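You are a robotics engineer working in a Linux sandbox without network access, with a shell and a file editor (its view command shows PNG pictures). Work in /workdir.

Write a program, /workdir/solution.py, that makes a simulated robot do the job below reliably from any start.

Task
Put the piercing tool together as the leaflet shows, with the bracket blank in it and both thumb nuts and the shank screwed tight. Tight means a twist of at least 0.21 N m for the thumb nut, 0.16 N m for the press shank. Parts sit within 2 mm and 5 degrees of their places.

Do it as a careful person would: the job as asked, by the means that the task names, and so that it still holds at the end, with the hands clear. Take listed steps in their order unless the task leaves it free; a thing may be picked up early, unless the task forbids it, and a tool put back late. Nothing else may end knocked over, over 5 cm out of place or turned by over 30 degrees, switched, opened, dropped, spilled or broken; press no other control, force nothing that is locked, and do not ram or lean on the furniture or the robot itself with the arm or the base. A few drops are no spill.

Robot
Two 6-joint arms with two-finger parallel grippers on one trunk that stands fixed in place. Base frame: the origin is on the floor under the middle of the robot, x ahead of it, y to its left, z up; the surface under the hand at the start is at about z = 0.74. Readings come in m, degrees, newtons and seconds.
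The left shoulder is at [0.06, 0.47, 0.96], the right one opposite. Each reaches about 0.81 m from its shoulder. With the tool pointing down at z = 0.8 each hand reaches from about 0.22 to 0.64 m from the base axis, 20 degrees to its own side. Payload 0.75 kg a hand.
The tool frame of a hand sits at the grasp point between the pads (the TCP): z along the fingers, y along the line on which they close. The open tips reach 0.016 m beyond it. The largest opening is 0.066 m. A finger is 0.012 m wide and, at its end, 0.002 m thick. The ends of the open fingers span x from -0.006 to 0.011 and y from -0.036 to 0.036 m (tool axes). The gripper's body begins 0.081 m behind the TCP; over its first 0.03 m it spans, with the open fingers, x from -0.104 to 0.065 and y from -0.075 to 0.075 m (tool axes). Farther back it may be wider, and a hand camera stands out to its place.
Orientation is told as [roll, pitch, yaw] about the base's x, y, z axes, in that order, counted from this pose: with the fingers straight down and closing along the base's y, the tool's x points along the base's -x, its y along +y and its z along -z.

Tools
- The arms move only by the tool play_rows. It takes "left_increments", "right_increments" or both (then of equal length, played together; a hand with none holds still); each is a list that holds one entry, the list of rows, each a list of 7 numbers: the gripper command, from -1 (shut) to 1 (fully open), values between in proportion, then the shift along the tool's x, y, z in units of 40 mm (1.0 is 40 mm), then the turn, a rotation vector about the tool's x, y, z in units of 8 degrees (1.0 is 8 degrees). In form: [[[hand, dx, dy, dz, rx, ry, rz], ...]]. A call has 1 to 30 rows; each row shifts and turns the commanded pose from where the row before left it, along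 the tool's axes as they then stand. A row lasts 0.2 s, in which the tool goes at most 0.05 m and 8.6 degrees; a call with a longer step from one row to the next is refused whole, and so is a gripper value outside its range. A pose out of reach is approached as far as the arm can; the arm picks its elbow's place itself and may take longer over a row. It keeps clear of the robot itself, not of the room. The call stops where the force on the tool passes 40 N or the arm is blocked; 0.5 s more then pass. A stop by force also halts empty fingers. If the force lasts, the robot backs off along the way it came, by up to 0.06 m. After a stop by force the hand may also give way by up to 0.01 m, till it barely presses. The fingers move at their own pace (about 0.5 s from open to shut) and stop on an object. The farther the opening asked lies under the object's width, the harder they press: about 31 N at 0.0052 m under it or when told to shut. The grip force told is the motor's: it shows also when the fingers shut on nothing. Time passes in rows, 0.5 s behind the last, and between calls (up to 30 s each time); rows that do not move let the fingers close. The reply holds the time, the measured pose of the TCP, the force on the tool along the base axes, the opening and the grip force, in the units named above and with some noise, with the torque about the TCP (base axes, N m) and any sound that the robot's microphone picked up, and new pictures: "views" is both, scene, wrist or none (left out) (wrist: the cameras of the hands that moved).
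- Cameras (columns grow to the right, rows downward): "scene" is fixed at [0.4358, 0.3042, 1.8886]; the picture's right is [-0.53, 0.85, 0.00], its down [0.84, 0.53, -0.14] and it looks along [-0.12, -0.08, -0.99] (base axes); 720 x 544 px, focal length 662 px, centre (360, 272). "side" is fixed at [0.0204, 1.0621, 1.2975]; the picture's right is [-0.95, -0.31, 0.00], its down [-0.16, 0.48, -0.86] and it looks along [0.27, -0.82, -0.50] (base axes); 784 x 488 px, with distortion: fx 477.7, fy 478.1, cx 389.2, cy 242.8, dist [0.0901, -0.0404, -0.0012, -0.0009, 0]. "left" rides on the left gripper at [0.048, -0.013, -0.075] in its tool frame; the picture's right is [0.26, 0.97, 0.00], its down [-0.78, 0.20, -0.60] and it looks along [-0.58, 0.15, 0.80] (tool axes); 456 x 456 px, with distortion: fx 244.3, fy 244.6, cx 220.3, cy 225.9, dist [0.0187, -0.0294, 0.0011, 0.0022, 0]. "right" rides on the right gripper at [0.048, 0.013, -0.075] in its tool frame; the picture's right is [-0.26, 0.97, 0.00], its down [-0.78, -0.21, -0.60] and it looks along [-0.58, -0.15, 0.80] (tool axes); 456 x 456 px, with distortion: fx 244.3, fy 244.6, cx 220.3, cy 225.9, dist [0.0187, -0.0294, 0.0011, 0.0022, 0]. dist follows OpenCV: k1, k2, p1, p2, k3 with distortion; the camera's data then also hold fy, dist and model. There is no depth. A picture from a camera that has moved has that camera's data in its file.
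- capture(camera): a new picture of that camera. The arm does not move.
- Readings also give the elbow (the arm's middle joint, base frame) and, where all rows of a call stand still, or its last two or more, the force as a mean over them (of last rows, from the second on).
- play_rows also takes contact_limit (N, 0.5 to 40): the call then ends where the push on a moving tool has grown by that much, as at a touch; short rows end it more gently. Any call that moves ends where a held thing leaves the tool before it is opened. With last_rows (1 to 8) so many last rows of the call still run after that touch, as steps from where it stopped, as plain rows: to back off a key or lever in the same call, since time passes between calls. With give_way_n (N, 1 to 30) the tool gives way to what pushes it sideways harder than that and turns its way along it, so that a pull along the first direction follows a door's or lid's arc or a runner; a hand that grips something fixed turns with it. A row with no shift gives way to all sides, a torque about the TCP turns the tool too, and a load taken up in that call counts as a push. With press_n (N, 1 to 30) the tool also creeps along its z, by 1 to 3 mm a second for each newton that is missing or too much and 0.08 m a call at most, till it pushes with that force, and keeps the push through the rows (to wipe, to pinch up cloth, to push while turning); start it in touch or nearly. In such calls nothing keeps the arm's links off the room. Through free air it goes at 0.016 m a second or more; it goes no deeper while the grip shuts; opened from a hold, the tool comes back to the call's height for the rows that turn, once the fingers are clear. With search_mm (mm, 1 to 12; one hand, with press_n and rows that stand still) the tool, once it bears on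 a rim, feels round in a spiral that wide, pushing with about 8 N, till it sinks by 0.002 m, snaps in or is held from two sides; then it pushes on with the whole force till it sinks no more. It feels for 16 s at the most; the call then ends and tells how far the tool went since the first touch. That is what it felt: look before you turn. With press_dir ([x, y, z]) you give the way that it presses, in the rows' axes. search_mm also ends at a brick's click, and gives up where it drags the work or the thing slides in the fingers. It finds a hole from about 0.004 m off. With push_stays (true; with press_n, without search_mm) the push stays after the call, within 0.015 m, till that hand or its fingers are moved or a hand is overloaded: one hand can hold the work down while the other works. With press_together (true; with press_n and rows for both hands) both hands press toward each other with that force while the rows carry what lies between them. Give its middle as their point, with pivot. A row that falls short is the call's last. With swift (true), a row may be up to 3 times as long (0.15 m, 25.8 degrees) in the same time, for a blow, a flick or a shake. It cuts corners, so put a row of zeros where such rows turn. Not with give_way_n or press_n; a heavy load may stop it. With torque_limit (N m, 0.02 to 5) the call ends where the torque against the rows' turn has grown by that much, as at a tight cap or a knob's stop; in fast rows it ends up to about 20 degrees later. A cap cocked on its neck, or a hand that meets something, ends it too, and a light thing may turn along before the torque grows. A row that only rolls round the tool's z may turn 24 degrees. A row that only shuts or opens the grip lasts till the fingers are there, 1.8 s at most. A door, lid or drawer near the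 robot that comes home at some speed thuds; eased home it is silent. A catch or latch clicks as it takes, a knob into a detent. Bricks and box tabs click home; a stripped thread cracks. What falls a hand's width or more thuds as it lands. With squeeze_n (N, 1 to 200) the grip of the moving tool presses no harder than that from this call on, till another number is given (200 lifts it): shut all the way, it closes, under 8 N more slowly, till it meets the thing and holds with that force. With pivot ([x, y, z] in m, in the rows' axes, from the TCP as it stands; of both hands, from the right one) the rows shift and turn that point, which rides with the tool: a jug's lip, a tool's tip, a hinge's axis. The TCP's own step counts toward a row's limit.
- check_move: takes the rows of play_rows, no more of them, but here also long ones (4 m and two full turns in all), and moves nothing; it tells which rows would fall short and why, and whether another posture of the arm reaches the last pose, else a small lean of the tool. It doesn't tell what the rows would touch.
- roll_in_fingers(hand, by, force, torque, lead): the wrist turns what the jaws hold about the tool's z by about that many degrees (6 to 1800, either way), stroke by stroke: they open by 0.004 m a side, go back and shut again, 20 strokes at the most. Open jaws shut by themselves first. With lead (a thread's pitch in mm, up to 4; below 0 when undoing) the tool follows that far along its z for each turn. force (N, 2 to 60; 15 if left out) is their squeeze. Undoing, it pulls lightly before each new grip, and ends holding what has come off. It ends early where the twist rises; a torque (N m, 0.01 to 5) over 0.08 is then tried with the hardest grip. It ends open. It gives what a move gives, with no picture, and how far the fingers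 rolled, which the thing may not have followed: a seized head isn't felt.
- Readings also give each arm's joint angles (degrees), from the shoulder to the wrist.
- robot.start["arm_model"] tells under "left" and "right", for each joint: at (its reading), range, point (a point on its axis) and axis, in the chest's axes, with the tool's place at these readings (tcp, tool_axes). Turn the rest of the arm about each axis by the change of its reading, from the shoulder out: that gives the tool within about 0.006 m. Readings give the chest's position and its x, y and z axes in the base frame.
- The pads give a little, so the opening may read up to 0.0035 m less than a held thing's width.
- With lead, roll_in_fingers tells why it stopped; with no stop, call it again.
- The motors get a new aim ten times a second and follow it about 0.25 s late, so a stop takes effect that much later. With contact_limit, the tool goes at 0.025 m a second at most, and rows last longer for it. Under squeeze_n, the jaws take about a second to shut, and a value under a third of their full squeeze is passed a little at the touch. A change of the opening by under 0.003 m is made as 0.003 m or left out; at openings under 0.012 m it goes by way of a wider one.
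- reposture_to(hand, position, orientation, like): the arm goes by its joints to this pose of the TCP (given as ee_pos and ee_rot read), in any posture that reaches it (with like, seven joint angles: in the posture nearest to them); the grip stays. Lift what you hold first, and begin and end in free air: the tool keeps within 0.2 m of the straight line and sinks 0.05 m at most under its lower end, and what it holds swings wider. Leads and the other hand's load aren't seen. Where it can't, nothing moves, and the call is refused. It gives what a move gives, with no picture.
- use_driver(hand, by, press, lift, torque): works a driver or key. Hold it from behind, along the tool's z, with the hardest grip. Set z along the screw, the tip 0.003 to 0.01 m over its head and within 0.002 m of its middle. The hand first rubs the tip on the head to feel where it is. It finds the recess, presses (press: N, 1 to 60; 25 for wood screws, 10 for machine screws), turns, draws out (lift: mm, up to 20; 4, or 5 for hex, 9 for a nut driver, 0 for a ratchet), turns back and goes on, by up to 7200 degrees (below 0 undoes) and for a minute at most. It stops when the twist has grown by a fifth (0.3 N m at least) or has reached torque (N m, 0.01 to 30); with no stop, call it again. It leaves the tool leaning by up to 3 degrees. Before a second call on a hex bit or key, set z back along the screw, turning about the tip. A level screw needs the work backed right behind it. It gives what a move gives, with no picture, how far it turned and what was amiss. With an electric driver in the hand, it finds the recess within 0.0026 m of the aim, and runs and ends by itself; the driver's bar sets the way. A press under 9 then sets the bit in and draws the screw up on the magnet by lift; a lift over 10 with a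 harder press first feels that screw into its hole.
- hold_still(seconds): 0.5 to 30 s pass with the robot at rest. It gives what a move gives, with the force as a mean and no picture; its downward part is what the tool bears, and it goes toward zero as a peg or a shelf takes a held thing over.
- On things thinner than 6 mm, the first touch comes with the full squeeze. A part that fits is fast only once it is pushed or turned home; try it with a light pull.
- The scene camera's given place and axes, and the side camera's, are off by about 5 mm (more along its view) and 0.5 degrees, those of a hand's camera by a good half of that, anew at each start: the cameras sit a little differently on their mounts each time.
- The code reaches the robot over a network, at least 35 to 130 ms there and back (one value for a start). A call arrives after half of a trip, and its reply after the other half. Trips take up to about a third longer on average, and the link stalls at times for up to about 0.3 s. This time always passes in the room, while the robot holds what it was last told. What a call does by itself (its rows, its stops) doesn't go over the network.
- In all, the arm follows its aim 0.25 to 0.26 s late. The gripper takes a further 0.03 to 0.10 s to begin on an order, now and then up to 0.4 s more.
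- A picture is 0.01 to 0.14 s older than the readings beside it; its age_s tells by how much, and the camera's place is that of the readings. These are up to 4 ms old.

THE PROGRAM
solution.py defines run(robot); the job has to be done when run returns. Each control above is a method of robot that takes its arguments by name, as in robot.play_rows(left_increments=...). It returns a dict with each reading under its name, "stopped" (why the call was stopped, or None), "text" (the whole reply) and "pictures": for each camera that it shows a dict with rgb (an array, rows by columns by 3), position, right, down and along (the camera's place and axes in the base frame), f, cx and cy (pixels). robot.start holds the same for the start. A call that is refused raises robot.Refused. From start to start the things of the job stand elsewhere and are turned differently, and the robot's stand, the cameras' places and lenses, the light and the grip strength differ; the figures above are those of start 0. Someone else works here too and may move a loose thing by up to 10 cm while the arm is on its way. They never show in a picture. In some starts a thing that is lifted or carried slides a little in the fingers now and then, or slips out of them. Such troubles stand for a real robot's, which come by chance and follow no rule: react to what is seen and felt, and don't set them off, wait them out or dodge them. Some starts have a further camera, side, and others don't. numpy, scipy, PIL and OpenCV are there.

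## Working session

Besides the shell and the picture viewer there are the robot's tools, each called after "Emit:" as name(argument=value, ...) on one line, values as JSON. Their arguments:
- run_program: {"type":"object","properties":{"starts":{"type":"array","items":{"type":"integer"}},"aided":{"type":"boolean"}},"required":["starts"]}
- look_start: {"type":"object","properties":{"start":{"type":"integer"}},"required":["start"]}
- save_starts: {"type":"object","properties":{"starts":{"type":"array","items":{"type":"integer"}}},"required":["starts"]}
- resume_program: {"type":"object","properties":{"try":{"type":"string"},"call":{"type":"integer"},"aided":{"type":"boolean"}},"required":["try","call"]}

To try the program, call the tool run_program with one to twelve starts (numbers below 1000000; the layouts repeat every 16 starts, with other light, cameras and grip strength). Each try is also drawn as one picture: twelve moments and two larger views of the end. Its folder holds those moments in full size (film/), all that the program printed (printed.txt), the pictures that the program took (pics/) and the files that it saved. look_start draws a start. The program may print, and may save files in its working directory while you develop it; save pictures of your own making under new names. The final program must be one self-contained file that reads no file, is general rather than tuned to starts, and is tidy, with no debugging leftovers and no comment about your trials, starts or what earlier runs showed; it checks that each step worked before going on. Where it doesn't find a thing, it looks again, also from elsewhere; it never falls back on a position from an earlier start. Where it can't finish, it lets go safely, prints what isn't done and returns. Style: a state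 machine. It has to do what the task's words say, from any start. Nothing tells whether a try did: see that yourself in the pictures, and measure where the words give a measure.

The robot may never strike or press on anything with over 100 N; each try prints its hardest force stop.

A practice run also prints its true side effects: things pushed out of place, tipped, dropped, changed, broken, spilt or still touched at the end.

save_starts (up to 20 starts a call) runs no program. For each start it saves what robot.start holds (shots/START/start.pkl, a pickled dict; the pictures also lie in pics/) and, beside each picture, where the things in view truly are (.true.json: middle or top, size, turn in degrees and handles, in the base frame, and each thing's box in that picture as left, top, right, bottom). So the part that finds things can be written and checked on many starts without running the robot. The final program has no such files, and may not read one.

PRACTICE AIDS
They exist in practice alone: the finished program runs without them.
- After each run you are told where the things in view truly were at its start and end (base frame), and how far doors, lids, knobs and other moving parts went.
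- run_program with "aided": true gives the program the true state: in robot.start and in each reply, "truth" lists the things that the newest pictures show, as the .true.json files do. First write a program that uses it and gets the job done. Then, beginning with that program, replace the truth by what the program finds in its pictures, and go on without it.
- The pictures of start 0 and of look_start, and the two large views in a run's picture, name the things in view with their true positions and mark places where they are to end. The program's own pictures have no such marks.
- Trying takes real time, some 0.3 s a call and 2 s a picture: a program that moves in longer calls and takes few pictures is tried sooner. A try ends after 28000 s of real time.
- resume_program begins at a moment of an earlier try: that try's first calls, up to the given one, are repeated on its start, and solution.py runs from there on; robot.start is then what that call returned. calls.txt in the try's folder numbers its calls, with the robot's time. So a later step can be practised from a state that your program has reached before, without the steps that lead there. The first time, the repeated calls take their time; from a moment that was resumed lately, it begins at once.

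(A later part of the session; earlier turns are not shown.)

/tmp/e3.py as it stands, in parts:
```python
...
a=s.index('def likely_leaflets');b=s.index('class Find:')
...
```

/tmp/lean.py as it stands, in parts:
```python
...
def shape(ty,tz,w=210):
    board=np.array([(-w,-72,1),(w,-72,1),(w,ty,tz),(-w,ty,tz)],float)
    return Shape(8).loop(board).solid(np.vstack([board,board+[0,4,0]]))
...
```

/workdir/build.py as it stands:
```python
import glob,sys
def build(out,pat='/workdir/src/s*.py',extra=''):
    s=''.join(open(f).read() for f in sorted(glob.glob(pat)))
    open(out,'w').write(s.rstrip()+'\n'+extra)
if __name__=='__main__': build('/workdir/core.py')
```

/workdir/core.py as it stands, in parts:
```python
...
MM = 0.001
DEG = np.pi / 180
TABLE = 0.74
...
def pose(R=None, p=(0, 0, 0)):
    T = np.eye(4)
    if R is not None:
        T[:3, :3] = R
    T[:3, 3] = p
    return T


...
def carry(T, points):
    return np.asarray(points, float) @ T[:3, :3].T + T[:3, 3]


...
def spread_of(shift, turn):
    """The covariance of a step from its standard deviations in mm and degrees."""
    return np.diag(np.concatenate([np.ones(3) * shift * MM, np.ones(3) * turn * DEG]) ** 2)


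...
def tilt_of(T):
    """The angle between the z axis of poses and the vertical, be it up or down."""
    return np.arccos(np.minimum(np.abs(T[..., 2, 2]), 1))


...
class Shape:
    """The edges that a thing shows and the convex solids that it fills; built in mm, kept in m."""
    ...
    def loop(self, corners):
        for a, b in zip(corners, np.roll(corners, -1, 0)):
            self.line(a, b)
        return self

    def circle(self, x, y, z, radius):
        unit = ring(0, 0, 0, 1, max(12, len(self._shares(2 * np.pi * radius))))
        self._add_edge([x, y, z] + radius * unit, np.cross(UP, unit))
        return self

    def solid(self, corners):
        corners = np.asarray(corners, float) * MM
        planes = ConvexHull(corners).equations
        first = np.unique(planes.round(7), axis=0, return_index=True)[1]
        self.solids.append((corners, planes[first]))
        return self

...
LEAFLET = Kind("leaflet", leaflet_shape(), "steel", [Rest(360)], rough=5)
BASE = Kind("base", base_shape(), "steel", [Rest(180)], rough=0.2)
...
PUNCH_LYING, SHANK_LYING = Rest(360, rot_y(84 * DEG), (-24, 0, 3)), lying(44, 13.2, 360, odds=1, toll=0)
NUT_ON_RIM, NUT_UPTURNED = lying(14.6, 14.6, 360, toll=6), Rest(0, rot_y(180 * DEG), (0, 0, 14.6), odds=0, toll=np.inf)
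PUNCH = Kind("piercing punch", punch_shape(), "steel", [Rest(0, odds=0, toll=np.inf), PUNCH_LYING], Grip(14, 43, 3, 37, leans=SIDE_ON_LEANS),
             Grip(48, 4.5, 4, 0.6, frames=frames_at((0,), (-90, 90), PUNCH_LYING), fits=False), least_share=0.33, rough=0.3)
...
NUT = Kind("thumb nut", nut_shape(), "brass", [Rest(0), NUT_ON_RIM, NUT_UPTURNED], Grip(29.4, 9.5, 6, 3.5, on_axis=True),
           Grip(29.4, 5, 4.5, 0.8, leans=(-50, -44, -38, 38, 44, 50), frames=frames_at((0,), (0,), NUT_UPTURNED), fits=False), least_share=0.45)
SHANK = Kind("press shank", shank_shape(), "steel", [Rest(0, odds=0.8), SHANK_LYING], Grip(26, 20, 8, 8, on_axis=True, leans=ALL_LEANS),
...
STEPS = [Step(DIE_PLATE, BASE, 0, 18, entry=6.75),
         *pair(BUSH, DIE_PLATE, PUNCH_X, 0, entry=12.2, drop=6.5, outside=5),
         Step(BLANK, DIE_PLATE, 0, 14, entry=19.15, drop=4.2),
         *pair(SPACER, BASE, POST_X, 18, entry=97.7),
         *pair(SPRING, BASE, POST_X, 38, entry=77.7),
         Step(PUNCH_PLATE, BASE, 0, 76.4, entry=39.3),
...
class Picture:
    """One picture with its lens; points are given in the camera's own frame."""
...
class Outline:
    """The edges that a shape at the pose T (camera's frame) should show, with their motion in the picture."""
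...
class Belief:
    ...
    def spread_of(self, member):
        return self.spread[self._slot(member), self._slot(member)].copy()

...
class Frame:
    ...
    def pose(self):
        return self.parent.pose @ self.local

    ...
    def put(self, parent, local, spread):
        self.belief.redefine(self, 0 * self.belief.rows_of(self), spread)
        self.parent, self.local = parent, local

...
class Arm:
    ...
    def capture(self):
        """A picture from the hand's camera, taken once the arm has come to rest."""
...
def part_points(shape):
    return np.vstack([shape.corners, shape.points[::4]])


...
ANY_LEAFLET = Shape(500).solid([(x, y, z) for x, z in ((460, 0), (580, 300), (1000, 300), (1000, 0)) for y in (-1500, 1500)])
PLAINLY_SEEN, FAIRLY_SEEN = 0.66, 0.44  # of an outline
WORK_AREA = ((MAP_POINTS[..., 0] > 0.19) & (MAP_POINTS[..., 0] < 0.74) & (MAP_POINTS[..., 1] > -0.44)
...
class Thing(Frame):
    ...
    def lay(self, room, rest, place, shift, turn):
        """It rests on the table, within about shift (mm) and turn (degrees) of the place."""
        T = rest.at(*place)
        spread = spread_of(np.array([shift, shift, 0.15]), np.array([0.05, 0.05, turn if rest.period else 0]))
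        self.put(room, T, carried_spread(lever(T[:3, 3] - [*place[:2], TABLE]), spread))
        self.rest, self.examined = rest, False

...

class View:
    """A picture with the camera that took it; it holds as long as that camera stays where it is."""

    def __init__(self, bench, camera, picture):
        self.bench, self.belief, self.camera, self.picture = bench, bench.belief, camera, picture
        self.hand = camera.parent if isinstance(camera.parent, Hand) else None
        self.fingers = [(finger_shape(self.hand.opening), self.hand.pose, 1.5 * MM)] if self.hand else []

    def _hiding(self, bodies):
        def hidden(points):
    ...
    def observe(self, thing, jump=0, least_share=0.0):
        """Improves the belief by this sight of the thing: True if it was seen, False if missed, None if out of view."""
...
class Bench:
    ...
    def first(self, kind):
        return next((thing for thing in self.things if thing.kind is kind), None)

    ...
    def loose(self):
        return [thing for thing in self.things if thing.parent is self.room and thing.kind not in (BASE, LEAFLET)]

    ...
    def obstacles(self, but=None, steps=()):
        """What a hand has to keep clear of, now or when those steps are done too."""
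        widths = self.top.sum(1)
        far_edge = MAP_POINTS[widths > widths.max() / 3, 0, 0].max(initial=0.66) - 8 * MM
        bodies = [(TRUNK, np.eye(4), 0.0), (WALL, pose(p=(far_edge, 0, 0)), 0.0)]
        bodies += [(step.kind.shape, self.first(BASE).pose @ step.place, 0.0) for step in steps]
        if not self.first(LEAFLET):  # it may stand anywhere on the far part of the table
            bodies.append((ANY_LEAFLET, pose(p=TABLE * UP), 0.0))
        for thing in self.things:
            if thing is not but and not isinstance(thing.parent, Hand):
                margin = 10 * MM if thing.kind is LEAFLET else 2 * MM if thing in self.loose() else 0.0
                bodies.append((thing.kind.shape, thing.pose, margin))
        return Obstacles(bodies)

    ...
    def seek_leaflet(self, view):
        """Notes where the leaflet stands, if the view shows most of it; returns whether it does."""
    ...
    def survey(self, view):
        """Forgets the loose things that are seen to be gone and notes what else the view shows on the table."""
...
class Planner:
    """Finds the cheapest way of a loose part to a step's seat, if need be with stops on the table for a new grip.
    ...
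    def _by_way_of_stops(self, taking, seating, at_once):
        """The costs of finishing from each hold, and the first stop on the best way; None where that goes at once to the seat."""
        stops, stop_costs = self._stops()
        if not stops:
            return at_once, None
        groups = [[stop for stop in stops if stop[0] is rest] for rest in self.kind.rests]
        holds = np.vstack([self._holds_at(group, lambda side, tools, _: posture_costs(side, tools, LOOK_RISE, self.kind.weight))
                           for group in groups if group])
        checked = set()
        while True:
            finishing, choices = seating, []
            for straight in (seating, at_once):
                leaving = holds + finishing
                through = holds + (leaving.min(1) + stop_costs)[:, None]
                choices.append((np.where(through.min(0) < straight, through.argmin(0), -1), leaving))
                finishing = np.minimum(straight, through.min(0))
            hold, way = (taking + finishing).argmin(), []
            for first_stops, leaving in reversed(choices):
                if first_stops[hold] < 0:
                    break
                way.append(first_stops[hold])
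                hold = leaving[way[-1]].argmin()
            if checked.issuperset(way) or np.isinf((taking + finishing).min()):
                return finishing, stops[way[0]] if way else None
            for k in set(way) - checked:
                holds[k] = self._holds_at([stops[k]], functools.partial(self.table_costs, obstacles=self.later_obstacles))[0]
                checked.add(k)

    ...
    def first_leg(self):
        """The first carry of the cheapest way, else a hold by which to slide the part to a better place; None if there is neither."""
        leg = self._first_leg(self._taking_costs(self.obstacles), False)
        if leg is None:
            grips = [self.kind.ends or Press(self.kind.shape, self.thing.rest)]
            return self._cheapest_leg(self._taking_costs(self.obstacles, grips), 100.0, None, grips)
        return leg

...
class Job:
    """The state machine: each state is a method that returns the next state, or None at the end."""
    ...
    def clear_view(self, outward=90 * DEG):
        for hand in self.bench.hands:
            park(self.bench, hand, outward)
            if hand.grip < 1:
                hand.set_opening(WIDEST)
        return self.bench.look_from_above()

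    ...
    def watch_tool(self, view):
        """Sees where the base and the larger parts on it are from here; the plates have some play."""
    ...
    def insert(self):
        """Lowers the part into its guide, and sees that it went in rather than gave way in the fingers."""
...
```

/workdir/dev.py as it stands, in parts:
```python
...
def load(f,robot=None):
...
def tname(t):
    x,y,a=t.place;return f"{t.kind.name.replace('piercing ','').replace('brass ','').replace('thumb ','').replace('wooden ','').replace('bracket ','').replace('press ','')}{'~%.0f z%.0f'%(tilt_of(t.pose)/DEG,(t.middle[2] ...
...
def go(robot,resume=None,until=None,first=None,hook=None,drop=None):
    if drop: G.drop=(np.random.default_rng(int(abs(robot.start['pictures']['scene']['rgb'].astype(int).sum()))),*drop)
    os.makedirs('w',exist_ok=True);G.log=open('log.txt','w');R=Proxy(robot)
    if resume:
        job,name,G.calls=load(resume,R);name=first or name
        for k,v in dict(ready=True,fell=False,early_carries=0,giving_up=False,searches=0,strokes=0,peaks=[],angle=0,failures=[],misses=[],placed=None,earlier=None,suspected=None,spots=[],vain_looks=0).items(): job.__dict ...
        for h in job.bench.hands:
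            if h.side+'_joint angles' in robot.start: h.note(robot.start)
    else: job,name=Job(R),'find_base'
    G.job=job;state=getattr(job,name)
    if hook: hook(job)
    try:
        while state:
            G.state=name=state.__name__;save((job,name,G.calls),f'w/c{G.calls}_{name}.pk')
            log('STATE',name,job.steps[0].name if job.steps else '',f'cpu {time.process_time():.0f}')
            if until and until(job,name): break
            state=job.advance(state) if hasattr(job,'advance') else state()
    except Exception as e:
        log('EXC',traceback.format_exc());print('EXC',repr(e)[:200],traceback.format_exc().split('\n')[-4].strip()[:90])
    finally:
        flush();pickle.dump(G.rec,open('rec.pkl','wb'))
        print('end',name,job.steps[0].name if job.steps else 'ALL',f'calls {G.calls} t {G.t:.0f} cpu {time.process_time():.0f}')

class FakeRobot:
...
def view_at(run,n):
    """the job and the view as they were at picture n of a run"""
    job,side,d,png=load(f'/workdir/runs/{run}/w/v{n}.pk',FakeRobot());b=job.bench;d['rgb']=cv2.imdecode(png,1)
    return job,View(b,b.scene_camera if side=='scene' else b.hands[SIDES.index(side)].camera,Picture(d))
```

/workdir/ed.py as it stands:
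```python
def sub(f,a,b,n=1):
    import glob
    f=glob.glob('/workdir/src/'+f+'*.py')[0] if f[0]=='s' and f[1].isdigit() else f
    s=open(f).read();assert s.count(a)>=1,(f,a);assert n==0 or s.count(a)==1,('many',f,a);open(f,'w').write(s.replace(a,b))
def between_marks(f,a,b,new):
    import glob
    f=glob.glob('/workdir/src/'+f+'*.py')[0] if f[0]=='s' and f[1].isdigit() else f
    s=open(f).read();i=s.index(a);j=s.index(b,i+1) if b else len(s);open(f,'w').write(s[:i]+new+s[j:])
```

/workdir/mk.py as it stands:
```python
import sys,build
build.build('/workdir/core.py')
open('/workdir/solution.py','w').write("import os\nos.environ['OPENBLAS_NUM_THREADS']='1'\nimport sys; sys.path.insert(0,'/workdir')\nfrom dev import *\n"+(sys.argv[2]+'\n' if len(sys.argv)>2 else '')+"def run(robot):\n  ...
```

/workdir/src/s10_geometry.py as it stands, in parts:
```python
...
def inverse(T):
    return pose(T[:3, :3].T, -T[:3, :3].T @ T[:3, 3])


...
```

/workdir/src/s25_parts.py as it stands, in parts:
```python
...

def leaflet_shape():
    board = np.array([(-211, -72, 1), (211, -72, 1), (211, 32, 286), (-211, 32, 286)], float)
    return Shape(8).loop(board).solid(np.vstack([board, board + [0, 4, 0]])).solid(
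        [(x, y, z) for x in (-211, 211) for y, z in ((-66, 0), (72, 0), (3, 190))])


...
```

```bash
cd /workdir && cat src/s45_arm.py src/s47_hand.py | head -250; cat runs/080_start184/pics/773_scene.json | head -c 700
```

```text
# ------------------------------------------------------------------ driving an arm

ROW_SHIFT, ROW_TURN, ROWS_PER_CALL = 40 * MM, 8 * DEG, 30
SAG = np.array([0, 0.16, 0.14, 0.5, 0.5, 0]) * DEG  # for each N m of load
PLAY, PLAY_UNDER_LOAD = np.array([[0.27, 0.22, 0.2, 0, 0, 0], [0, 0.07, 0.09, 0, 0, 0]]) * DEG
LEARNING = np.array([0.7, 0.7, 0.7, 0.35, 0.35, 0.35])
MOST_BIAS = np.array([1, 1.2, 1.6, 2, 2, 2]) * DEG  # beyond that, something is in the way
UNMOVED = np.array([0.04, 0.04, 0.05, 0, 0, 0]) * DEG


class Arm:
    """Moves one arm, in the terms of its own readings, and makes up for the sag and the play of its joints.

    A joint follows its aim only once that leads it by the joint's play. What the joints are off beyond that is
    learnt as bias. The commanded pose is kept count of, since rows only tell how it is to change.
    """

    def __init__(self, robot, side):
        self.robot, self.side = robot, side
        self.grip, self.payload = 1.0, 0.0
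        self.bias, self.heading = np.zeros(6), np.zeros(6)
        self.note(robot.start)
        self.aim, self.aim_known = self.joints, False

    def note(self, reply):
        side = self.side
        mirror = -1 if side == "left" else 1
        q = np.radians(reply[side + "_joint angles"])[[0, 1, 3, 4, 5, 6]] * [mirror, 1, 1, mirror, 1, mirror]
        told = pose(Rotation.from_euler("xyz", reply[side + "_ee_rot"], degrees=True).as_matrix() @ TOOL_DOWN,
                    reply[side + "_ee_pos"])
        weights = np.array([8, 8, 8, 1, 1, 1])
        J = jacobian(side, q) * weights[:, None]
        self.joints = q + np.linalg.solve(J.T @ J + np.eye(6), J.T @ (weights * between(tool_at(side, q), told)))
        self.opening = reply[side + "_opening"]
        self.reply = reply

    def _aim_for(self, q, heading):
        load = gravity_load(self.side, q) - 1.3 * self.payload * jacobian(self.side, q)[2]
        return q - SAG * load - self.bias + heading * (PLAY + PLAY_UNDER_LOAD * np.abs(load))

    def softness(self):
        """How far the tool stays over its aim for each newton that holds it up."""
        return 1.3 * SAG @ jacobian(self.side, self.joints)[2] ** 2

    def guess_aim(self):
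        """For after a call that has moved the commanded pose by itself."""
        self.aim, self.aim_known = self._aim_for(self.joints, 0), False

    def reset_aim(self):
        """Commands the present aim outright; for free air."""
        T = tool_at(self.side, self.aim)
        self.note(self.robot.reposture_to(
            hand=self.side, position=T[:3, 3].tolist(), like=self.reply[self.side + "_joint angles"],
            orientation=Rotation.from_matrix(T[:3, :3] @ TOOL_DOWN).as_euler("xyz", degrees=True).tolist()))
        self.bias, self.aim_known = np.zeros(6), True

    def _timed(self, path, pace):
        """One point of path for each row: at most pace apart, and closer at both ends."""
        path = np.vstack([self.joints, path])
        poses = [tool_at(self.side, q) for q in path]
        steps = np.array([between(A, B) for A, B in zip(poses, poses[1:])])
        spans = np.max([np.linalg.norm(steps[:, :3], axis=1), np.linalg.norm(steps[:, 3:], axis=1) * pace / (7.5 * DEG),
                        np.abs(np.diff(path, axis=0)).max(1) * pace / (9 * DEG)], 0)
        along = np.concatenate([[0], np.cumsum(spans + 1e-9)])
        for count in range(1, 400):
            sizes = np.minimum(np.minimum(np.arange(count) + 1, count - np.arange(count)) * 12 * MM, pace)
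            if sizes.sum() >= along[-1]:
                break
        marks = np.cumsum(sizes) * along[-1] / sizes.sum()
        return np.stack([np.interp(marks, along, joint) for joint in path.T], 1)

    def _rows_along(self, path):
        """For each row: the row, the aim that it leads to and the joints that are then due."""
        rows, last, due, self.heading = [], self.aim, self.joints, np.zeros(6)
        for q in path:
            moves = np.abs(q - due) >= UNMOVED
            self.heading = np.where(moves, np.sign(q - due), self.heading)
            due = np.where(moves, q, due)
            aim = self._aim_for(due, self.heading)
            step = between(tool_at(self.side, last), tool_at(self.side, aim))
            count = int(max(length(step[:3]) / (1.2 * ROW_SHIFT), length(step[3:]) / (1.05 * ROW_TURN))) + 1
            aims = np.linspace(last, aim, count + 1)
            for start, end in zip(aims, aims[1:]):
                A = tool_at(self.side, start)
                step = between(A, tool_at(self.side, end))
                row = np.concatenate([[self.grip], step[:3] @ A[:3, :3] / ROW_SHIFT, step[3:] @ A[:3, :3] / ROW_TURN])
                rows.append((row.tolist(), end, due))
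            last = aim
        return rows

    def play(self, rows, **options):
        self.note(self.robot.play_rows(**{self.side + "_increments": [rows]}, **options))
        return self.reply["stopped"]

    def follow(self, path, pace=36 * MM, **options):
        """Passes along the joints of path; returns why it was stopped, or None."""
        plan = self._rows_along(self._timed(path, pace))
        for first in range(0, len(plan), ROWS_PER_CALL):
            rows, aims, dues = zip(*plan[first:first + ROWS_PER_CALL])
            stopped = self.play(list(rows), **options)
            if stopped or "out of reach" in self.reply["text"] or np.abs(self.joints - dues[-1]).max() > 8 * DEG:
                self.guess_aim()
                return stopped or "the " + self.side + " arm fell short"
            self.aim = aims[-1]
        self.bias = np.clip(self.bias + LEARNING * (self.joints - dues[-1]), -MOST_BIAS, MOST_BIAS)
        return None

    def relax(self):
        """Aims at where the arm is, so that no joint presses on."""
        self.follow([self.joints])

    def roll(self, angle):
        """Turns the last joint alone; returns why it was stopped, or None."""
        count = int(abs(angle) / (21 * DEG)) + 1
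        stopped = self.play([[self.grip, 0.0, 0.0, 0.0, 0.0, 0.0, angle / count / ROW_TURN]] * count)
        self.aim = self.aim + [0, 0, 0, 0, 0, angle]
        if stopped:
            self.guess_aim()
        return stopped

    @property
    def twist(self):
        """The torque (N m) with which the wrist turns clockwise, as seen along the fingers."""
        return -tool_at(self.side, self.joints)[:3, 2] @ self.reply[self.side + "_ft_torque"]

    @property
    def support(self):
        """The force (N) with which the tool is held up."""
        return self.reply[self.side + "_contact_force"][2]

    @property
    def empty(self):
        """Whether the fingers have come to the opening asked of them, with nothing between them."""
        return self.opening < (self.grip + 1) / 2 * WIDEST + 1.5 * MM

    def grips(self, width):
        return -4.5 * MM < self.opening - width < 2.5 * MM

    def set_opening(self, opening, **options):
        self.grip = float(np.clip(2 * opening / WIDEST - 1, -1, 1))
        self.rest(**options)

    def rest(self, rows=1, **options):
        return self.play([[self.grip] + [0.0] * 6] * rows, **options)

    def capture(self):
        """A picture from the hand's camera, taken once the arm has come to rest."""
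        for _ in range(4):
            before = tool_at(self.side, self.joints)
            self.rest(views="wrist")
            if length(between(before, tool_at(self.side, self.joints))[:3]) < 1.5 * MM:
                break
        return Picture(self.reply["pictures"][self.side])


# ------------------------------------------------------------------ where a hand truly is

JOINT_ERRORS = np.array([0.8, 1.2, 2.0, 2.0, 3.0, 2.5]) * DEG
JOINT_GIVE = np.array([0.0, 0.1, 0.15, 0.5, 0.5, 0.0]) * DEG  # for each N m
DRIFT, DRIFT_RANGE = spread_of(0.8, 0.25), 0.08
ARM_ERRORS = linalg.block_diag(np.diag(JOINT_ERRORS ** 2), np.diag(JOINT_GIVE ** 2), DRIFT)


class Hand(Arm):
    """An arm with its errors: an offset and some give in each joint, and a drift that changes along the way."""
    size = 18

    def __init__(self, robot, side, belief):
        self.belief, self.errors = belief, np.zeros(18)
        self.read_pose = None
        belief.add(self, ARM_ERRORS)
        super().__init__(robot, side)
        mount = inverse(self.read_pose) @ Picture(robot.start["pictures"][side]).told_pose
        self.camera = Frame(self, mount, spread_of(2.5, 0.3))
        self.held = None

    def note(self, reply):
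        super().note(reply)
        before, self.read_pose = self.read_pose, tool_at(self.side, self.joints)
        if before is not None:
            step = between(before, self.read_pose)
            self.forget_drift(length(step[:3]) + 0.1 * length(step[3:]))

    def forget_drift(self, way):
        kept = np.concatenate([np.ones(12), np.full(6, np.exp(-way / DRIFT_RANGE))])
        self.belief.redefine(self, kept[:, None] * self.belief.rows_of(self),
                             linalg.block_diag(np.zeros((12, 12)), (1 - kept[-1] ** 2) * DRIFT))
        self.correct((kept - 1) * self.errors)

    def unlearn(self):
        self.belief.redefine(self, 0 * self.belief.rows_of(self), ARM_ERRORS)
        self.correct(-self.errors)

    def correct(self, step):
        self.errors = self.errors + step
        self.__dict__.pop("pose", None)

    def joint_errors(self, q):
        return self.errors[:6] + self.errors[6:12] * gravity_load(self.side, q)

    @property
    def true_joints(self):
        return self.joints + self.joint_errors(self.joints)

    def pose(self):
        return nudged(tool_at(self.side, self.true_joints), self.errors[12:])

    def rows(self):
        J = jacobian(self.side, self.true_joints)
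        return np.hstack([J, J * gravity_load(self.side, self.joints), np.eye(6)]) @ self.belief.rows_of(self)

    @property
    def business_end(self):
        """The point of the tool's frame that meets things first: the foot of what it holds, or the fingertips."""
        return self.held.local[:3, 3] if self.held else np.array([PAD_MIDDLE, 0, TIPS])

    def hold(self, thing):
        self.held, self.payload = thing, thing.kind.weight if thing else 0.0

    def reading_at(self, T):
        """The joints' readings at which the tool truly is at T."""
        q = joints_for(self.side, nudged(T, -self.errors[12:]))
        return q - self.joint_errors(q)

    def line_to(self, T, point):
        """The readings along the straight way of the tool to T, where the point of its frame has to be right."""
        step = between(self.pose, T)
        if length(step[:3]) < 14 * MM and length(step[3:]) < 4 * DEG:
            return [self._short_step(step, point)]
        count = int(length(step[:3]) / (8 * MM) + length(step[3:]) / (3 * DEG)) + 1
        return [self.reading_at(nudged(self.pose, step * (k + 1) / count)) for k in range(count)]

    def _short_step(self, step, point):
        """Leaves a big joint at rest, above all one that would have to turn back, where a slight lean makes up for it."""
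        scale = lever(self.pose[:3, :3] @ point) / np.array([[0.2 * MM] * 2 + [0.9 * MM] + [0.5 * DEG] * 2 + [0.2 * DEG]]).T
        J, wanted, rivals = scale @ jacobian(self.side, self.true_joints), scale @ step, []
        for used in np.ndindex(2, 2, 2):
            used = np.array(used + (1, 1, 1))
            change = used * np.linalg.solve((J * used).T @ (J * used) + np.eye(6) / (20 * DEG) ** 2, (J * used).T @ wanted)
            cost = length(J @ change - wanted) ** 2 + 0.4 * used.sum() + 1.5 * (change * self.heading < 0)[:3].sum()
            rivals.append((cost, self.joints + change))
        return min(rivals, key=lambda rival: rival[0])[1]


{"position": [0.414, 0.1044, 1.9424], "right": [-0.1516, 0.9884, 0.0], "down": [0.9844, 0.1509, -0.0902], "along": [-0.0892, -0.0137, -0.9959], "f": 638.5, "cx": 360.0, "cy": 272.0, "age_s": 0.026}
```

```bash
cd /workdir && python - <<'E'
from ed import *
sub('dev.py',"else: job,name=Job(R),'find_base'","else: job,name=Job(R),first or 'find_base'")
open('dev.py','a').write('''
def midway(job,done,xy,earlier=None):
    """sets the job up for a try that is resumed with that many steps done"""
    import json
    b=job.bench;v=job.clear_view();b.seek_leaflet(v)
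    base=Thing(b.room,BASE,BASE.rests[0],(*xy,-90*DEG),2,0.5);b.things.append(base)
    for s in STEPS[:done]:
        t=Thing(b.room,s.kind,s.kind.rests[0],(0,0,0),1,1);t.put(base,s.place,spread_of(np.array([.6,.6,.15]),np.array([.1,.1,.4])));b.things.append(t)
    job.steps=job.steps[done:];v.observe(base);b.survey(v)
    if earlier:
        d=json.load(open(earlier[:-4]+'.json'));d['rgb']=cv2.imread(earlier)[:,:,::-1];job.earlier=job.steps[0].kind,Picture(d)
''')
E
python mk.py "first='calibrate',hook=lambda j:midway(j,12,(.4353,.1047),'/workdir/runs/080_start184/pics/773_scene.png'),until=lambda j,n:n=='pick'"
```

```text
(no output)
```

Emit:
resume_program(try="080_start184", call=751)

```text
start 184: the program crashed; ended at 1313 s after 0 calls; force stops 0; side effects: none; picture: runs/081_start184/film.png
truly, at the start (base frame, m): die plate middle [0.289, 0.289, 0.759], turned 82.0 degrees; bracket blank middle [0.366, 0.445, 0.75], turned 168.0 degrees; punch plate middle [0.514, 0.378, 0.745], turned -75.0 degrees; top plate middle [0.617, -0.26, 0.753], turned 31.0 degrees; die bush middle [0.527, 0.248, 0.747], turned -102.0 degrees; brass spacer middle [0.259, 0.147, 0.75], turned -173.0 degrees; die spring middle [0.247, 0.454, 0.759], turned -144.0 degrees; piercing punch middle [0.49, 0.056, 0.745], turned 162.0 degrees; die bush middle [0.546, 0.023, 0.747], turned 97.0 degrees; brass spacer middle [0.375, 0.279, 0.75], turned -105.0 degrees; die spring middle [0.624, 0.444, 0.759], turned 118.0 degrees; piercing punch middle [0.293, 0.077, 0.745], turned -57.0 degrees; thumb nut middle [0.545, 0.15, 0.747], turned 170.0 degrees; thumb nut middle [0.416, -0.356, 0.747], turned -58.0 degrees; press shank middle [0.412, -0.255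, 0.753], turned -47.0 degrees; leaflet middle [0.665, 0.129, 0.883], turned -92.0 degrees
truly, at the end (base frame, m): die plate middle [0.435, 0.105, 0.777], turned -90.0 degrees; bracket blank middle [0.435, 0.104, 0.782], turned -90.0 degrees; punch plate middle [0.435, 0.104, 0.821], turned 90.0 degrees; top plate middle [0.435, 0.104, 0.839], turned 90.0 degrees; die bush middle [0.435, 0.064, 0.765], turned 96.0 degrees; brass spacer middle [0.435, 0.021, 0.768], turned 8.0 degrees; die spring middle [0.435, 0.189, 0.797], turned 19.0 degrees; piercing punch middle [0.435, 0.146, 0.812], turned 102.0 degrees; die bush middle [0.435, 0.146, 0.765], turned 126.0 degrees; brass spacer middle [0.435, 0.189, 0.768], turned 112.0 degrees; die spring middle [0.435, 0.021, 0.797], turned -136.0 degrees; piercing punch middle [0.436, 0.064, 0.812], turned 80.0 degrees; thumb nut middle [0.583, 0.063, 0.755], turned 108.0 degrees; thumb nut middle [0.416, -0.356, 0.747], turned -58.0 degrees; press shank middle [0.412, -0.255, 0.753], turned -47.0 degrees
Traceback (most recent call last):
  File "solution.py", line 6, in run
    go(robot,first='calibrate',hook=lambda j:midway(j,12,(.4353,.1047),'/workdir/runs/080_start184/pics/773_scene.png'),until=lambda j,n:n=='pick')
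    ~~^^^^^^^^^^^^^^^^^^^^^^^^^^^^^^^^^^^^^^^^^^^^^^^^^^^^^^^^^^^^^^^^^^^^^^^^^^^^^^^^^^^^^^^^^^^^^^^^^^^^^^^^^^^^^^^^^^^^^^^^^^^^^^^^^^^^^^^^^^^^^
  File "/workdir/dev.py", line 182, in go
    else: job,name=Job(R),first or 'find_base'
                   ~~~^^^
  File "/workdir/core.py", line 2324, in __init__
    self.bench = Bench(robot)
                 ~~~~~^^^^^^^
  File "/workdir/core.py", line 1572, in __init__
    self.hands = [Hand(robot, side, self.belief) for side in SIDES]
                  ~~~~^^^^^^^^^^^^^^^^^^^^^^^^^^
  File "/workdir/core.py", line 1037, in __init__
    mount = inverse(self.read_pose) @ Picture(robot.start["pictures"][side]).told_pose
                                              ~~~~~~~~~~~~~~~~~~~~~~~^^^^^^
KeyError: 'left'
```

```bash
cd /workdir && python - <<'E'
from ed import *
sub('dev.py',"    else: job,name=Job(R),first or 'find_base'","""    else:
        if first: R.start=dict(R.start,pictures={c:R.capture(camera=c)['pictures'][c] for c in('left','right','scene')})
        job,name=Job(R),first or 'find_base'""")
E
```

```text
(no output)
```

Emit:
resume_program(try="080_start184", call=751)

```text
start 184: the program ran to its end; ended at 1410 s after 38 calls; force stops 0; side effects: none; picture: runs/082_start184/film.png
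truly, at the start (base frame, m): die plate middle [0.289, 0.289, 0.759], turned 82.0 degrees; bracket blank middle [0.366, 0.445, 0.75], turned 168.0 degrees; punch plate middle [0.514, 0.378, 0.745], turned -75.0 degrees; top plate middle [0.617, -0.26, 0.753], turned 31.0 degrees; die bush middle [0.527, 0.248, 0.747], turned -102.0 degrees; brass spacer middle [0.259, 0.147, 0.75], turned -173.0 degrees; die spring middle [0.247, 0.454, 0.759], turned -144.0 degrees; piercing punch middle [0.49, 0.056, 0.745], turned 162.0 degrees; die bush middle [0.546, 0.023, 0.747], turned 97.0 degrees; brass spacer middle [0.375, 0.279, 0.75], turned -105.0 degrees; die spring middle [0.624, 0.444, 0.759], turned 118.0 degrees; piercing punch middle [0.293, 0.077, 0.745], turned -57.0 degrees; thumb nut middle [0.545, 0.15, 0.747], turned 170.0 degrees; thumb nut middle [0.416, -0.356, 0.747], turned -58.0 degrees; press shank middle [0.412, -0.255, 0.753], turned -47.0 degrees; leaflet middle [0.665, 0.129, 0.883], turned -92.0 degrees
truly, at the end (base frame, m): die plate middle [0.435, 0.105, 0.777], turned -90.0 degrees; bracket blank middle [0.435, 0.104, 0.782], turned -90.0 degrees; punch plate middle [0.435, 0.104, 0.821], turned 90.0 degrees; top plate middle [0.435, 0.104, 0.839], turned 90.0 degrees; die bush middle [0.435, 0.064, 0.765], turned 96.0 degrees; brass spacer middle [0.435, 0.021, 0.768], turned 8.0 degrees; die spring middle [0.435, 0.189, 0.797], turned 19.0 degrees; brass spacer middle [0.435, 0.189, 0.768], turned 112.0 degrees; die spring middle [0.435, 0.021, 0.797], turned -136.0 degrees; piercing punch middle [0.436, 0.064, 0.812], turned 80.0 degrees; thumb nut middle [0.583, 0.063, 0.755], turned 108.0 degrees; thumb nut middle [0.416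, -0.356, 0.747], turned -58.0 degrees; press shank middle [0.412, -0.255, 0.753], turned -47.0 degrees
end pick thumb nut on the right calls 38 t 1410 cpu 18
```

```bash
cd /workdir && tail -42 runs/082_start184/log.txt | grep -v " move \| grip " | cut -c1-200; head -3 runs/082_start184/calls.txt; tail -1 runs/082_start184/calls.txt; ls runs/082_start184/w/c*
```

```text
[11 1330s]    see11 base True 0.77 n1573 d1.2 [-1.2  0.  -0.  -0.   0.3  0.1]
[11 1330s]    see11 leaflet True 0.99 n435 d0.9 [ 1.3 -0.6  4.6  0.  -0.  -0. ]
[13 1334s]    see13 base True 0.70 n1652 d1.4 [-0.   1.7  2.1  0.1 -0.1 -0. ]
[13 1334s]    see13 leaflet True 0.99 n373 d1.5 [-0.1 -0.7  4.8  0.1 -0.1 -0.7]
[18 1352s]    see18 base True 0.85 n1335 d1.3 [ 0.2 -3.3  2.2 -2.4  0.4  2.7]
[18 1352s]    see18 leaflet True 0.95 n331 d0.9 [ 1.1 -0.8  4.4 -0.  -0.1 -0. ]
[20 1355s]    see20 base True 0.75 n1287 d1.3 [ 0.7  0.8  1.   0.2 -0.4  0.2]
[20 1355s]    see20 leaflet True 0.99 n367 d1.0 [ 0.7  0.3  4.3  0.  -0.3  0.1]
[22 1359s]    see22 base True 0.83 n1403 d2.5 [-4.2  0.7 -4.3  0.3  0.7 -0.1]
[22 1359s]    see22 leaflet True 0.98 n496 d1.5 [-0.7 -1.7  3.2 -0.1 -0.7 -0. ]
[22 1359s] STATE take_stock thumb nut on the right cpu 6
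[25 1366s]    see25 base True 0.91 n784 d0.6 [-0.1  0.   0.3 -0.   0.1 -0. ]
[25 1366s]    survey25 0.8s + shank/(413,-252,134) nut(416,-351) nut(441,-95) spacer(444,-149) spacer(427,-118) - 
[25 1366s] STATE choose thumb nut on the right cpu 7
[26 1366s]    fallen26 thumb nut 112 0.9s [ 41.6 150.1  14.7]t60 [ 41.6 150.1  14.8]t60 [ 41.2 148.3  26.7]t45
[26 1366s] STATE look_closely thumb nut on the right cpu 8
[29 1380s]    see29 base True 0.84 n1127 d4.1 [-4.1  1.8 -3.1  1.1 -0.1  0.3]
[29 1380s]    see29 die plate True 0.53 n1277 d1.8 [ 0.7 -0.1  0.1  0.   0.2 -0.2]
[29 1380s]    see29 punch plate True 0.88 n485 d2.0 [-0.2  0.  -0.5  0.   0.2 -0.1]
[29 1380s]    see29 top plate True 0.83 n814 d3.0 [ 0.8 -0.3  0.3 -0.1 -0.3  0.1]
[34 1400s]    see34 base True 0.82 n1214 d4.1 [-1.   0.9 -2.3  0.  -0.8  0. ]
[34 1400s]    see34 die plate True 0.78 n231 d1.6 [ 0.5 -0.4  0.2 -0.1  0.1  0.2]
[34 1400s]    see34 punch plate True 0.87 n317 d1.7 [ 0.4 -0.4 -0.3  0.   0.2  0.1]
[34 1400s]    see34 top plate True 0.81 n272 d1.2 [-0.2  0.1 -0.3 -0.1  0.1 -0. ]
[34 1400s]    adopt [ 42.4 148.3  13.4]t43 odds 1.0 [69.7 57.1 68.2]
[34 1400s] STATE choose thumb nut on the right cpu 16
[38 1410s]    survey38 0.2s +  - 
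[38 1410s]    plan nut(416,-351) right lean -0 cost 8.4 stop (0, array([303., -46.,   0.]))
[38 1410s]    plan nut(441,-95) right lean -0 cost 7.7 stop (0, array([347., -24.,   0.]))
[38 1410s]    plan nut~43 z13(584,64,0) None
[38 1410s]    plan nut~43 z13(584,64,0) left OTHER SKEW lean -174 cost 120.4 stop None
[38 1410s] STATE pick thumb nut on the right cpu 18
1 4.3 s play_rows
2 5.2 s reposture_to
3 11.9 s play_rows
789 1410.0 s capture
runs/082_start184/w/c22_take_stock.pk
runs/082_start184/w/c25_choose.pk
runs/082_start184/w/c26_look_closely.pk
runs/082_start184/w/c34_choose.pk
runs/082_start184/w/c38_pick.pk
runs/082_start184/w/c6_calibrate.pk
```

```bash
cd /workdir && ls runs/082_start184/w/ | tr '\n' ' '; cat src/s35_fit.py; grep -n "def likeness" -A22 src/s50_table.py; cat > /tmp/g.py <<'E'
import os; os.environ['OPENBLAS_NUM_THREADS']='1'
import sys; sys.path.insert(0,'/workdir')
import dev; from dev import *
dev.log=lambda *a:None
job,name,c=load('/workdir/runs/082_start184/w/c26_look_closely.pk',FakeRobot())
k,P=job.suspected
print([(round(tilt_of(T)/DEG),round(np.arctan2(T[1,2],T[0,2])/DEG),round((carry(T,k.shape.middle)[2]-TABLE)*1e3)) for T,s in P if s[2,2]>1e-6])
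E
python /tmp/g.py
```

```text
c22_take_stock.pk c25_choose.pk c26_look_closely.pk c34_choose.pk c38_pick.pk c6_calibrate.pk o11.jpg o13.jpg o18.jpg o20.jpg o22.jpg o25.jpg o26.jpg o29.jpg o32.jpg o34.jpg o38.jpg o6.jpg o9.jpg v11.pk v13.pk v18.pk v20.pk v22.pk v25.pk v26.pk v29.pk v32.pk v34.pk v38.pk v6.pk v9.pk # ------------------------------------------------------------------ fitting a shape's edges to a picture

class Outline:
    """The edges that a shape at the pose T (camera's frame) should show, with their motion in the picture."""

    def __init__(self, picture, shape, T, hidden):
        self.picture, self.shape = picture, shape
        eye = inverse(T)[:3, 3]
        points, tangents = shape.edges(eye)
        seen = carry(T, points)
        keep = np.nonzero((seen[:, 2] > 15 * MM) & picture.covers(picture.project(seen), 4))[0]
        keep = keep[~shape.hides(points[keep], eye)]
        keep = keep[~hidden(seen[keep])]
        self.points, self.tangents = points[keep], tangents[keep]
        self.move_to(T)
        self.in_view = self.spans.sum() >= 20

    def move_to(self, T):
        self.pose = T
        seen = carry(T, self.points)
        self.pixels = self.picture.project(seen)
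        slopes = np.stack([self.picture.project(seen + 1e-5 * axis) - self.pixels for axis in np.eye(3)], 2) / 1e-5
        run = np.einsum("nij,nj->ni", slopes, self.tangents @ T[:3, :3].T) * self.shape.spacing * MM
        self.spans = np.linalg.norm(run, axis=1) + 1e-9
        self.normals = run[:, ::-1] * [-1, 1] / self.spans[:, None]
        self.motion = np.concatenate([slopes, np.cross((seen - T[:3, 3])[:, None], slopes)], 2)
        self.across = np.einsum("ni,nij->nj", self.normals, self.motion)

    def likely_steps(self, root, count):
        """The best distinct steps of a grid over the spread root @ root.T, and whether that grid was coarse."""
        picks = np.searchsorted(np.cumsum(self.spans), (np.arange(110) + 0.5) / 110 * self.spans.sum())
        _, sizes, ways = np.linalg.svd(self.across[picks] @ root / np.sqrt(len(picks)), full_matrices=False)
        stride = 0.9
        while np.prod(2 * np.floor(3.2 * sizes / stride) + 1) > 40000:
            stride *= 1.1
        reach = np.floor(3.2 * sizes / stride)
        grid = np.stack(np.meshgrid(*[np.arange(-n, n + 1) for n in reach]), -1).reshape(-1, 6)
        steps = grid * stride / np.maximum(sizes, 1e-9)
        inside = (steps ** 2).sum(1) < 3.6 ** 2
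        grid, steps = grid[inside], steps[inside] @ ways
        shifts = (steps.astype(np.float32) @ (self.motion[picks] @ root).reshape(-1, 6).T.astype(np.float32))
        spots = (shifts + (self.pixels[picks].ravel() + 0.5).astype(np.float32)).astype(np.int32)
        turn = np.round(np.arctan2(self.normals[picks, 1], self.normals[picks, 0]) / (np.pi / 8)).astype(int) % 8
        merit = self.picture.ridges(self.shape.shading)[
            turn, spots[:, 1::2].clip(0, self.picture.height - 1), spots[:, ::2].clip(0, self.picture.width - 1)].mean(1)
        merit -= 0.005 * (steps ** 2).sum(1)
        best = []
        while len(best) < count and merit.max() > max(0.05, 0.75 * (best[0][0] if best else 0)):
            k = merit.argmax()
            best.append((merit[k], steps[k]))
            merit[((grid - grid[k]) ** 2).sum(1) * stride ** 2 < 4] = -1
        return [step for _, step in best] or [np.zeros(6)], stride > 1.3

    def settle(self, expected, root, reaches):
        """Moves the pose onto the picture's edges; sets share, the part of the outline that was found."""
        for reach in reaches:
            offsets, sure = self.picture.nearest_edges(self.pixels, self.normals, reach, self.shape.shading)
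            weights = sure * np.minimum(self.spans / 4, 1) / 0.35 ** 2 / (1 + (offsets / (0.4 * reach)) ** 2) ** 2
            self.information = self.across.T @ (self.across * weights[:, None])
            self.pull = self.across.T @ (weights * offsets) + self.information @ between(expected, self.pose)
            self.deviation = np.linalg.solve(np.eye(6) + root.T @ self.information @ root, root.T @ self.pull)
            self.found = sure * np.exp(-0.5 * (offsets / 0.8) ** 2)
            self.move_to(nudged(expected, root @ self.deviation))
        self.share = float(self.found @ self.spans / self.spans.sum())
        self.merit = self.share - 0.004 * self.deviation @ self.deviation
        return self

    @property
    def explained(self):
        """About how many pixels of the picture's edges it accounts for; edges that fall together count once."""
        mask, half = np.zeros((self.picture.height, self.picture.width), np.uint8), self.normals[:, ::-1] * [0.5, -0.5] * self.spans[:, None]
        strokes = np.stack([self.pixels - half, self.pixels + half], 1)[self.found > 0.4]
        cv2.polylines(mask, np.round(16 * strokes).astype(np.int32), False, 1, 3, cv2.LINE_8, 4)
        return mask.sum() / 5

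    @property
    def worth(self):
        """How well it does against outlines of other shapes: the edges that it accounts for, less some for those it misses."""
        return self.explained - self.spans.sum() * (0.35 * (1 - self.share) + 0.004 * self.deviation @ self.deviation)


def fit_outline(picture, shape, expected, spread, hidden):
    """The outline that fits best near the expected pose, or None where too little of it is in view."""
    values, vectors = np.linalg.eigh(spread)
    root = vectors * np.sqrt(np.maximum(values, 0))

    def settled(T, reaches):
        outline = Outline(picture, shape, T, hidden)
        return outline.settle(expected, root, reaches) if outline.in_view else None

    centre, best = Outline(picture, shape, expected, hidden), None
    for scale in (1.0, 0.3):
        if not centre.in_view:
            break
        steps, coarse = centre.likely_steps(scale * root, 4)
        rivals = [settled(nudged(centre.pose, scale * root @ step), (3, 2, 2, 1.5)) for step in steps] + [best]
        centre = best = max(filter(None, rivals), key=lambda outline: outline.merit, default=None)
        if best is None or not coarse:
            break
    return best and settled(best.pose, (2, 1.5, 1.5))


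224:    def likeness(self, image, shape, T):
225-        """How well the silhouette matches the image, from 0 to 1, and the pose near T at which it does so best."""
226-        template, low = self._template(shape, T)
227-        slack = 1 + int(0.15 * shape.radius / CELL)
228-        window = self._window(image, low - slack, np.array(template.shape) + 2 * slack)
229-        match = cv2.matchTemplate(window, template, cv2.TM_CCORR) / np.sqrt((template ** 2).sum() * (window ** 2).sum() + 1e-6)
230-        step = np.array(np.unravel_index(match.argmax(), match.shape)) - slack
231-        return match.max(), shifted(T, np.append(step * CELL, 0))
232-
233-    def lightness(self, shape, T):
234-        cells = self.silhouette(shape, T) & self.known
235-        return float(np.median(self.light[cells])) if cells.any() else 0.0
236-
237-
[(60, 171, 15), (60, -171, 15), (45, -169, 27), (60, 0, 17), (45, 169, 27), (45, -148, 27), (30, 180, 27), (45, 0, 31), (45, -169, 17), (45, 169, 17), (45, 106, 25), (15, 154, 25), (15, -154, 25), (15, -51, 31), (45, 21, 31), (45, -21, 31), (45, 148, 27), (45, 85, 29), (60, 154, 17), (45, 106, 27), (60, -154, 17), (45, -85, 29), (45, -106, 27), (45, -106, 27), (30, -150, 27), (45, 127, 23), (15, 51, 31), (45, 127, 27), (15, -103, 29), (60, 137, 19), (45, -127, 23), (45, -148, 19), (30, 90, 29), (30, 150, 27), (45, -127, 27), (30, 180, 19), (30, 120, 27), (60, 120, 23), (30, 120, 25), (30, -150, 21), (60, -17, 19), (15, 103, 29), (15, -154, 29), (45, 148, 19), (30, 150, 21), (30, -120, 25), (30, -120, 27), (30, -90, 29), (15, 154, 29), (15, 0, 29), (45, 85, 27), (45, 0, 23), (60, -137, 21), (60, 103, 27), (30, 0, 29), (45, 64, 29), (45, -21, 25), (45, -85, 27), (60, 17, 21), (45, -64, 29), (45, 42, 29), (45, 64, 27), (30, -30, 29), (45, 42, 29),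 (60, -86, 29), (30, 30, 27), (45, 21, 25), (60, -120, 25), (60, 34, 25), (60, -34, 25), (15, 103, 27), (45, -42, 29), (15, -103, 27), (30, 90, 27), (30, -90, 27), (30, -60, 29), (60, -103, 27), (60, -69, 31), (30, 60, 31), (45, -42, 27)]
```

```bash
cd /workdir && grep -n "def tilt_of" -A3 src/s10_geometry.py; cat > /tmp/g.py <<'E'
import os; os.environ['OPENBLAS_NUM_THREADS']='1'
import sys; sys.path.insert(0,'/workdir')
import dev; from dev import *
dev.log=lambda *a:None
job,name,c=load('/workdir/runs/082_start184/w/c38_pick.pk',FakeRobot());b=job.bench
t=[t for t in b.loose() if t.fallen][0];L=b.first(LEAFLET)
np.set_printoptions(precision=3)
print(t.pose, tname(L))
p=carry(inverse(L.pose)@t.pose,part_points(NUT.shape));print('gap',(np.interp(p[:,2],[.001,.286],[-.072,.032])-p[:,1]).min(), 'low',p[:,2].min())
I=[]
for n in (29,32,34):
    j,v=view_at('082_start184',n);j.watch_tool(v);a=v.picture.rgb[:,:,::-1].astype(np.uint8).copy();a=cv2.resize(a,None,fx=4,fy=4)
    o=Outline(v.picture,NUT.shape,inverse(v.camera.pose)@t.pose,lambda p:np.zeros(len(p),bool));c=(o.pixels.mean(0)*4).astype(int)
    for q in o.pixels: cv2.circle(a,tuple((q*4+2).astype(int)),1,(0,255,0),-1)
    o=Outline(v.picture,LEAFLET.shape,inverse(v.camera.pose)@L.pose,lambda p:np.zeros(len(p),bool))
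    for q in o.pixels: cv2.circle(a,tuple((q*4+2).astype(int)),2,(255,0,0),-1)
    I.append(a[c[1]-200:c[1]+200,c[0]-200:c[0]+200])
cv2.imwrite('v/a.png',np.hstack(I))
E
python /tmp/g.py
```

```text
107:def tilt_of(T):
108-    """The angle between the z axis of poses and the vertical, be it up or down."""
109-    return np.arccos(np.minimum(np.abs(T[..., 2, 2]), 1))
110-
[[-0.731 -0.008  0.682  0.579]
 [-0.008  1.     0.003  0.064]
 [-0.682 -0.003 -0.731  0.759]
 [ 0.     0.     0.     1.   ]] leaflet(668,130,-91)
gap 0.0016071378755860982 low -0.002014897744002514
```

View /workdir/v/a.png

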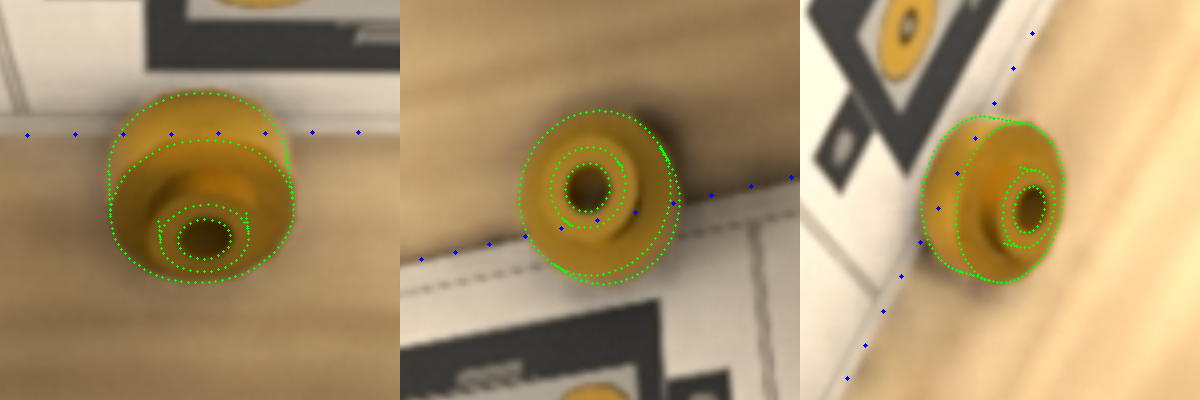

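```bash
cd /workdir && python - <<'E'
from ed import *
sub('s25','''def leaflet_shape():
    board = np.array([(-211, -72, 1), (211, -72, 1), (211, 32, 286), (-211, 32, 286)], float)
    return Shape(8).loop(board).solid(np.vstack([board, board + [0, 4, 0]])).solid(
''','''def leaflet_shape():
    return Shape(8).loop(BOARD).solid(np.vstack([BOARD, BOARD + [0, 4, 0]])).solid(
''')
sub('s60','''                margin = 10 * MM if thing.kind is LEAFLET else 2 * MM if thing in self.loose() else 0.0
                bodies.append((thing.kind.shape, thing.pose, margin))
''','''                margin = LEAFLET_MARGIN if thing.kind is LEAFLET else 2 * MM if thing in self.loose() else 0.0
                bodies.append((thing.kind.shape, set_back(thing, but) if thing.kind is LEAFLET and but else thing.pose, margin))
''')
sub('s60','''PLAINLY_SEEN, FAIRLY_SEEN =''','''LEAFLET_MARGIN = 10 * MM
PLAINLY_SEEN, FAIRLY_SEEN =''')
sub('s60','''class View:
''','''def set_back(leaflet, thing):
    """The leaflet's pose, moved back till its margin ends at a thing that lies close in front; the board cannot be nearer than that."""
    x, y, z = carry(inverse(leaflet.pose) @ thing.pose, part_points(thing.kind.shape)).T / MM
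    gap = (np.interp(z, BOARD[1:3, 2], BOARD[1:3, 1]) - y).min() * MM
    in_front = abs(gap) < LEAFLET_MARGIN and np.abs(x).max() < BOARD[:, 0].max()
    return leaflet.pose @ pose(p=(0, in_front * (LEAFLET_MARGIN - gap), 0))


class View:
''')
sub('s27','odds=0, toll=np.inf)\nPUNCH','odds=0, toll=3)\nPUNCH')
sub('s27','leans=(-50, -44, -38, 38, 44, 50)','leans=(-50, -44, -38, -25, -12, 0, 12, 25, 38, 44, 50)')
sub('s65','for straight in (seating, at_once):','for straight in (seating, seating, at_once):')
E
sed -n 1,12p src/s25_parts.py; grep -n "obstacles(" src/*.py | grep -v "obstacles()"
```

```text
# ------------------------------------------------------------------ the things of the job (mm)

POST_X, POST_TOP, PUNCH_X = 84.0, 115.7, 41.2


def base_shape():
    shape = Shape(3).box(-109.75, 109.75, -44.85, 44.85, 1.3, 17.5)
    for end in (1, -1):
        x = end * POST_X
        shape.cone(17.5, 6, 97.9, 6, x, rims=(False, False)).cone(97.9, 6, 101.1, 3.95, x, rims=(False, False))
        shape.cone(101.1, 3.95, 113.7, 3.95, x, rims=(False, False)).cone(113.7, 3.95, POST_TOP, 2.95, x, rims=(False, True))
        shape.circle(end * PUNCH_X, 0, 18, 3.8)
src/s60_bench.py:204:    def obstacles(self, but=None, steps=()):
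src/s65_plan.py:97:        self.obstacles = bench.obstacles(thing)
src/s65_plan.py:98:        self.later_obstacles = bench.obstacles(thing, earlier) if earlier else self.obstacles
src/s70_moves.py:153:    obstacles, rivals = bench.obstacles(but=thing), []
src/s70_moves.py:172:    free = free_to_turn(hand.side, tools, q, bench.obstacles(but=thing), thing.kind.grip.to_take,
```

```bash
cd /workdir && python - <<'E'
from ed import *
sub('s25','84.0, 115.7, 41.2\n','84.0, 115.7, 41.2\nBOARD = np.array([(-211, -72, 1), (211, -72, 1), (211, 32, 286), (-211, 32, 286)], float)  # the face of the leaflet\n')
E
python build.py; cat > /tmp/g.py <<'E'
import os; os.environ['OPENBLAS_NUM_THREADS']='1'
import sys; sys.path.insert(0,'/workdir')
import dev; from dev import *
job,name,c=load('/workdir/runs/082_start184/w/c38_pick.pk',FakeRobot());b=job.bench
t=[t for t in b.loose() if t.fallen][0];L=b.first(LEAFLET)
for k in range(4):
    t0=time.process_time();l=Planner(b,t,job.steps[0]).first_leg();print('tilt %.0f'%(tilt_of(l.tool)/DEG),'%.1fs'%(time.process_time()-t0))
    if not l.stop: break
    t.lay(b.room,*l.stop,1,1)
E
python /tmp/g.py
```

```text
   plan nut~43 z13(584,64,0) left OTHER lean -168 cost 39.1 stop (2, array([523., 240.,   0.]))
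tilt 31 2.1s
   plan nut//(523,240) left OTHER lean -142 cost 28.7 stop (1, array([501., 328.,  90.]))
tilt 38 2.2s
   plan nut/(501,328,90) left lean 38 cost 11.3 stop (0, array([501., 328.,   0.]))
tilt 52 1.5s
   plan nut(501,328) left lean -0 cost 3.3 stop None
tilt 0 0.1s
```

```bash
cd /workdir && python mk.py "resume='/workdir/runs/082_start184/w/c38_pick.pk',first='choose',until=lambda j,n:n=='turn'"
```

```text
(no output)
```

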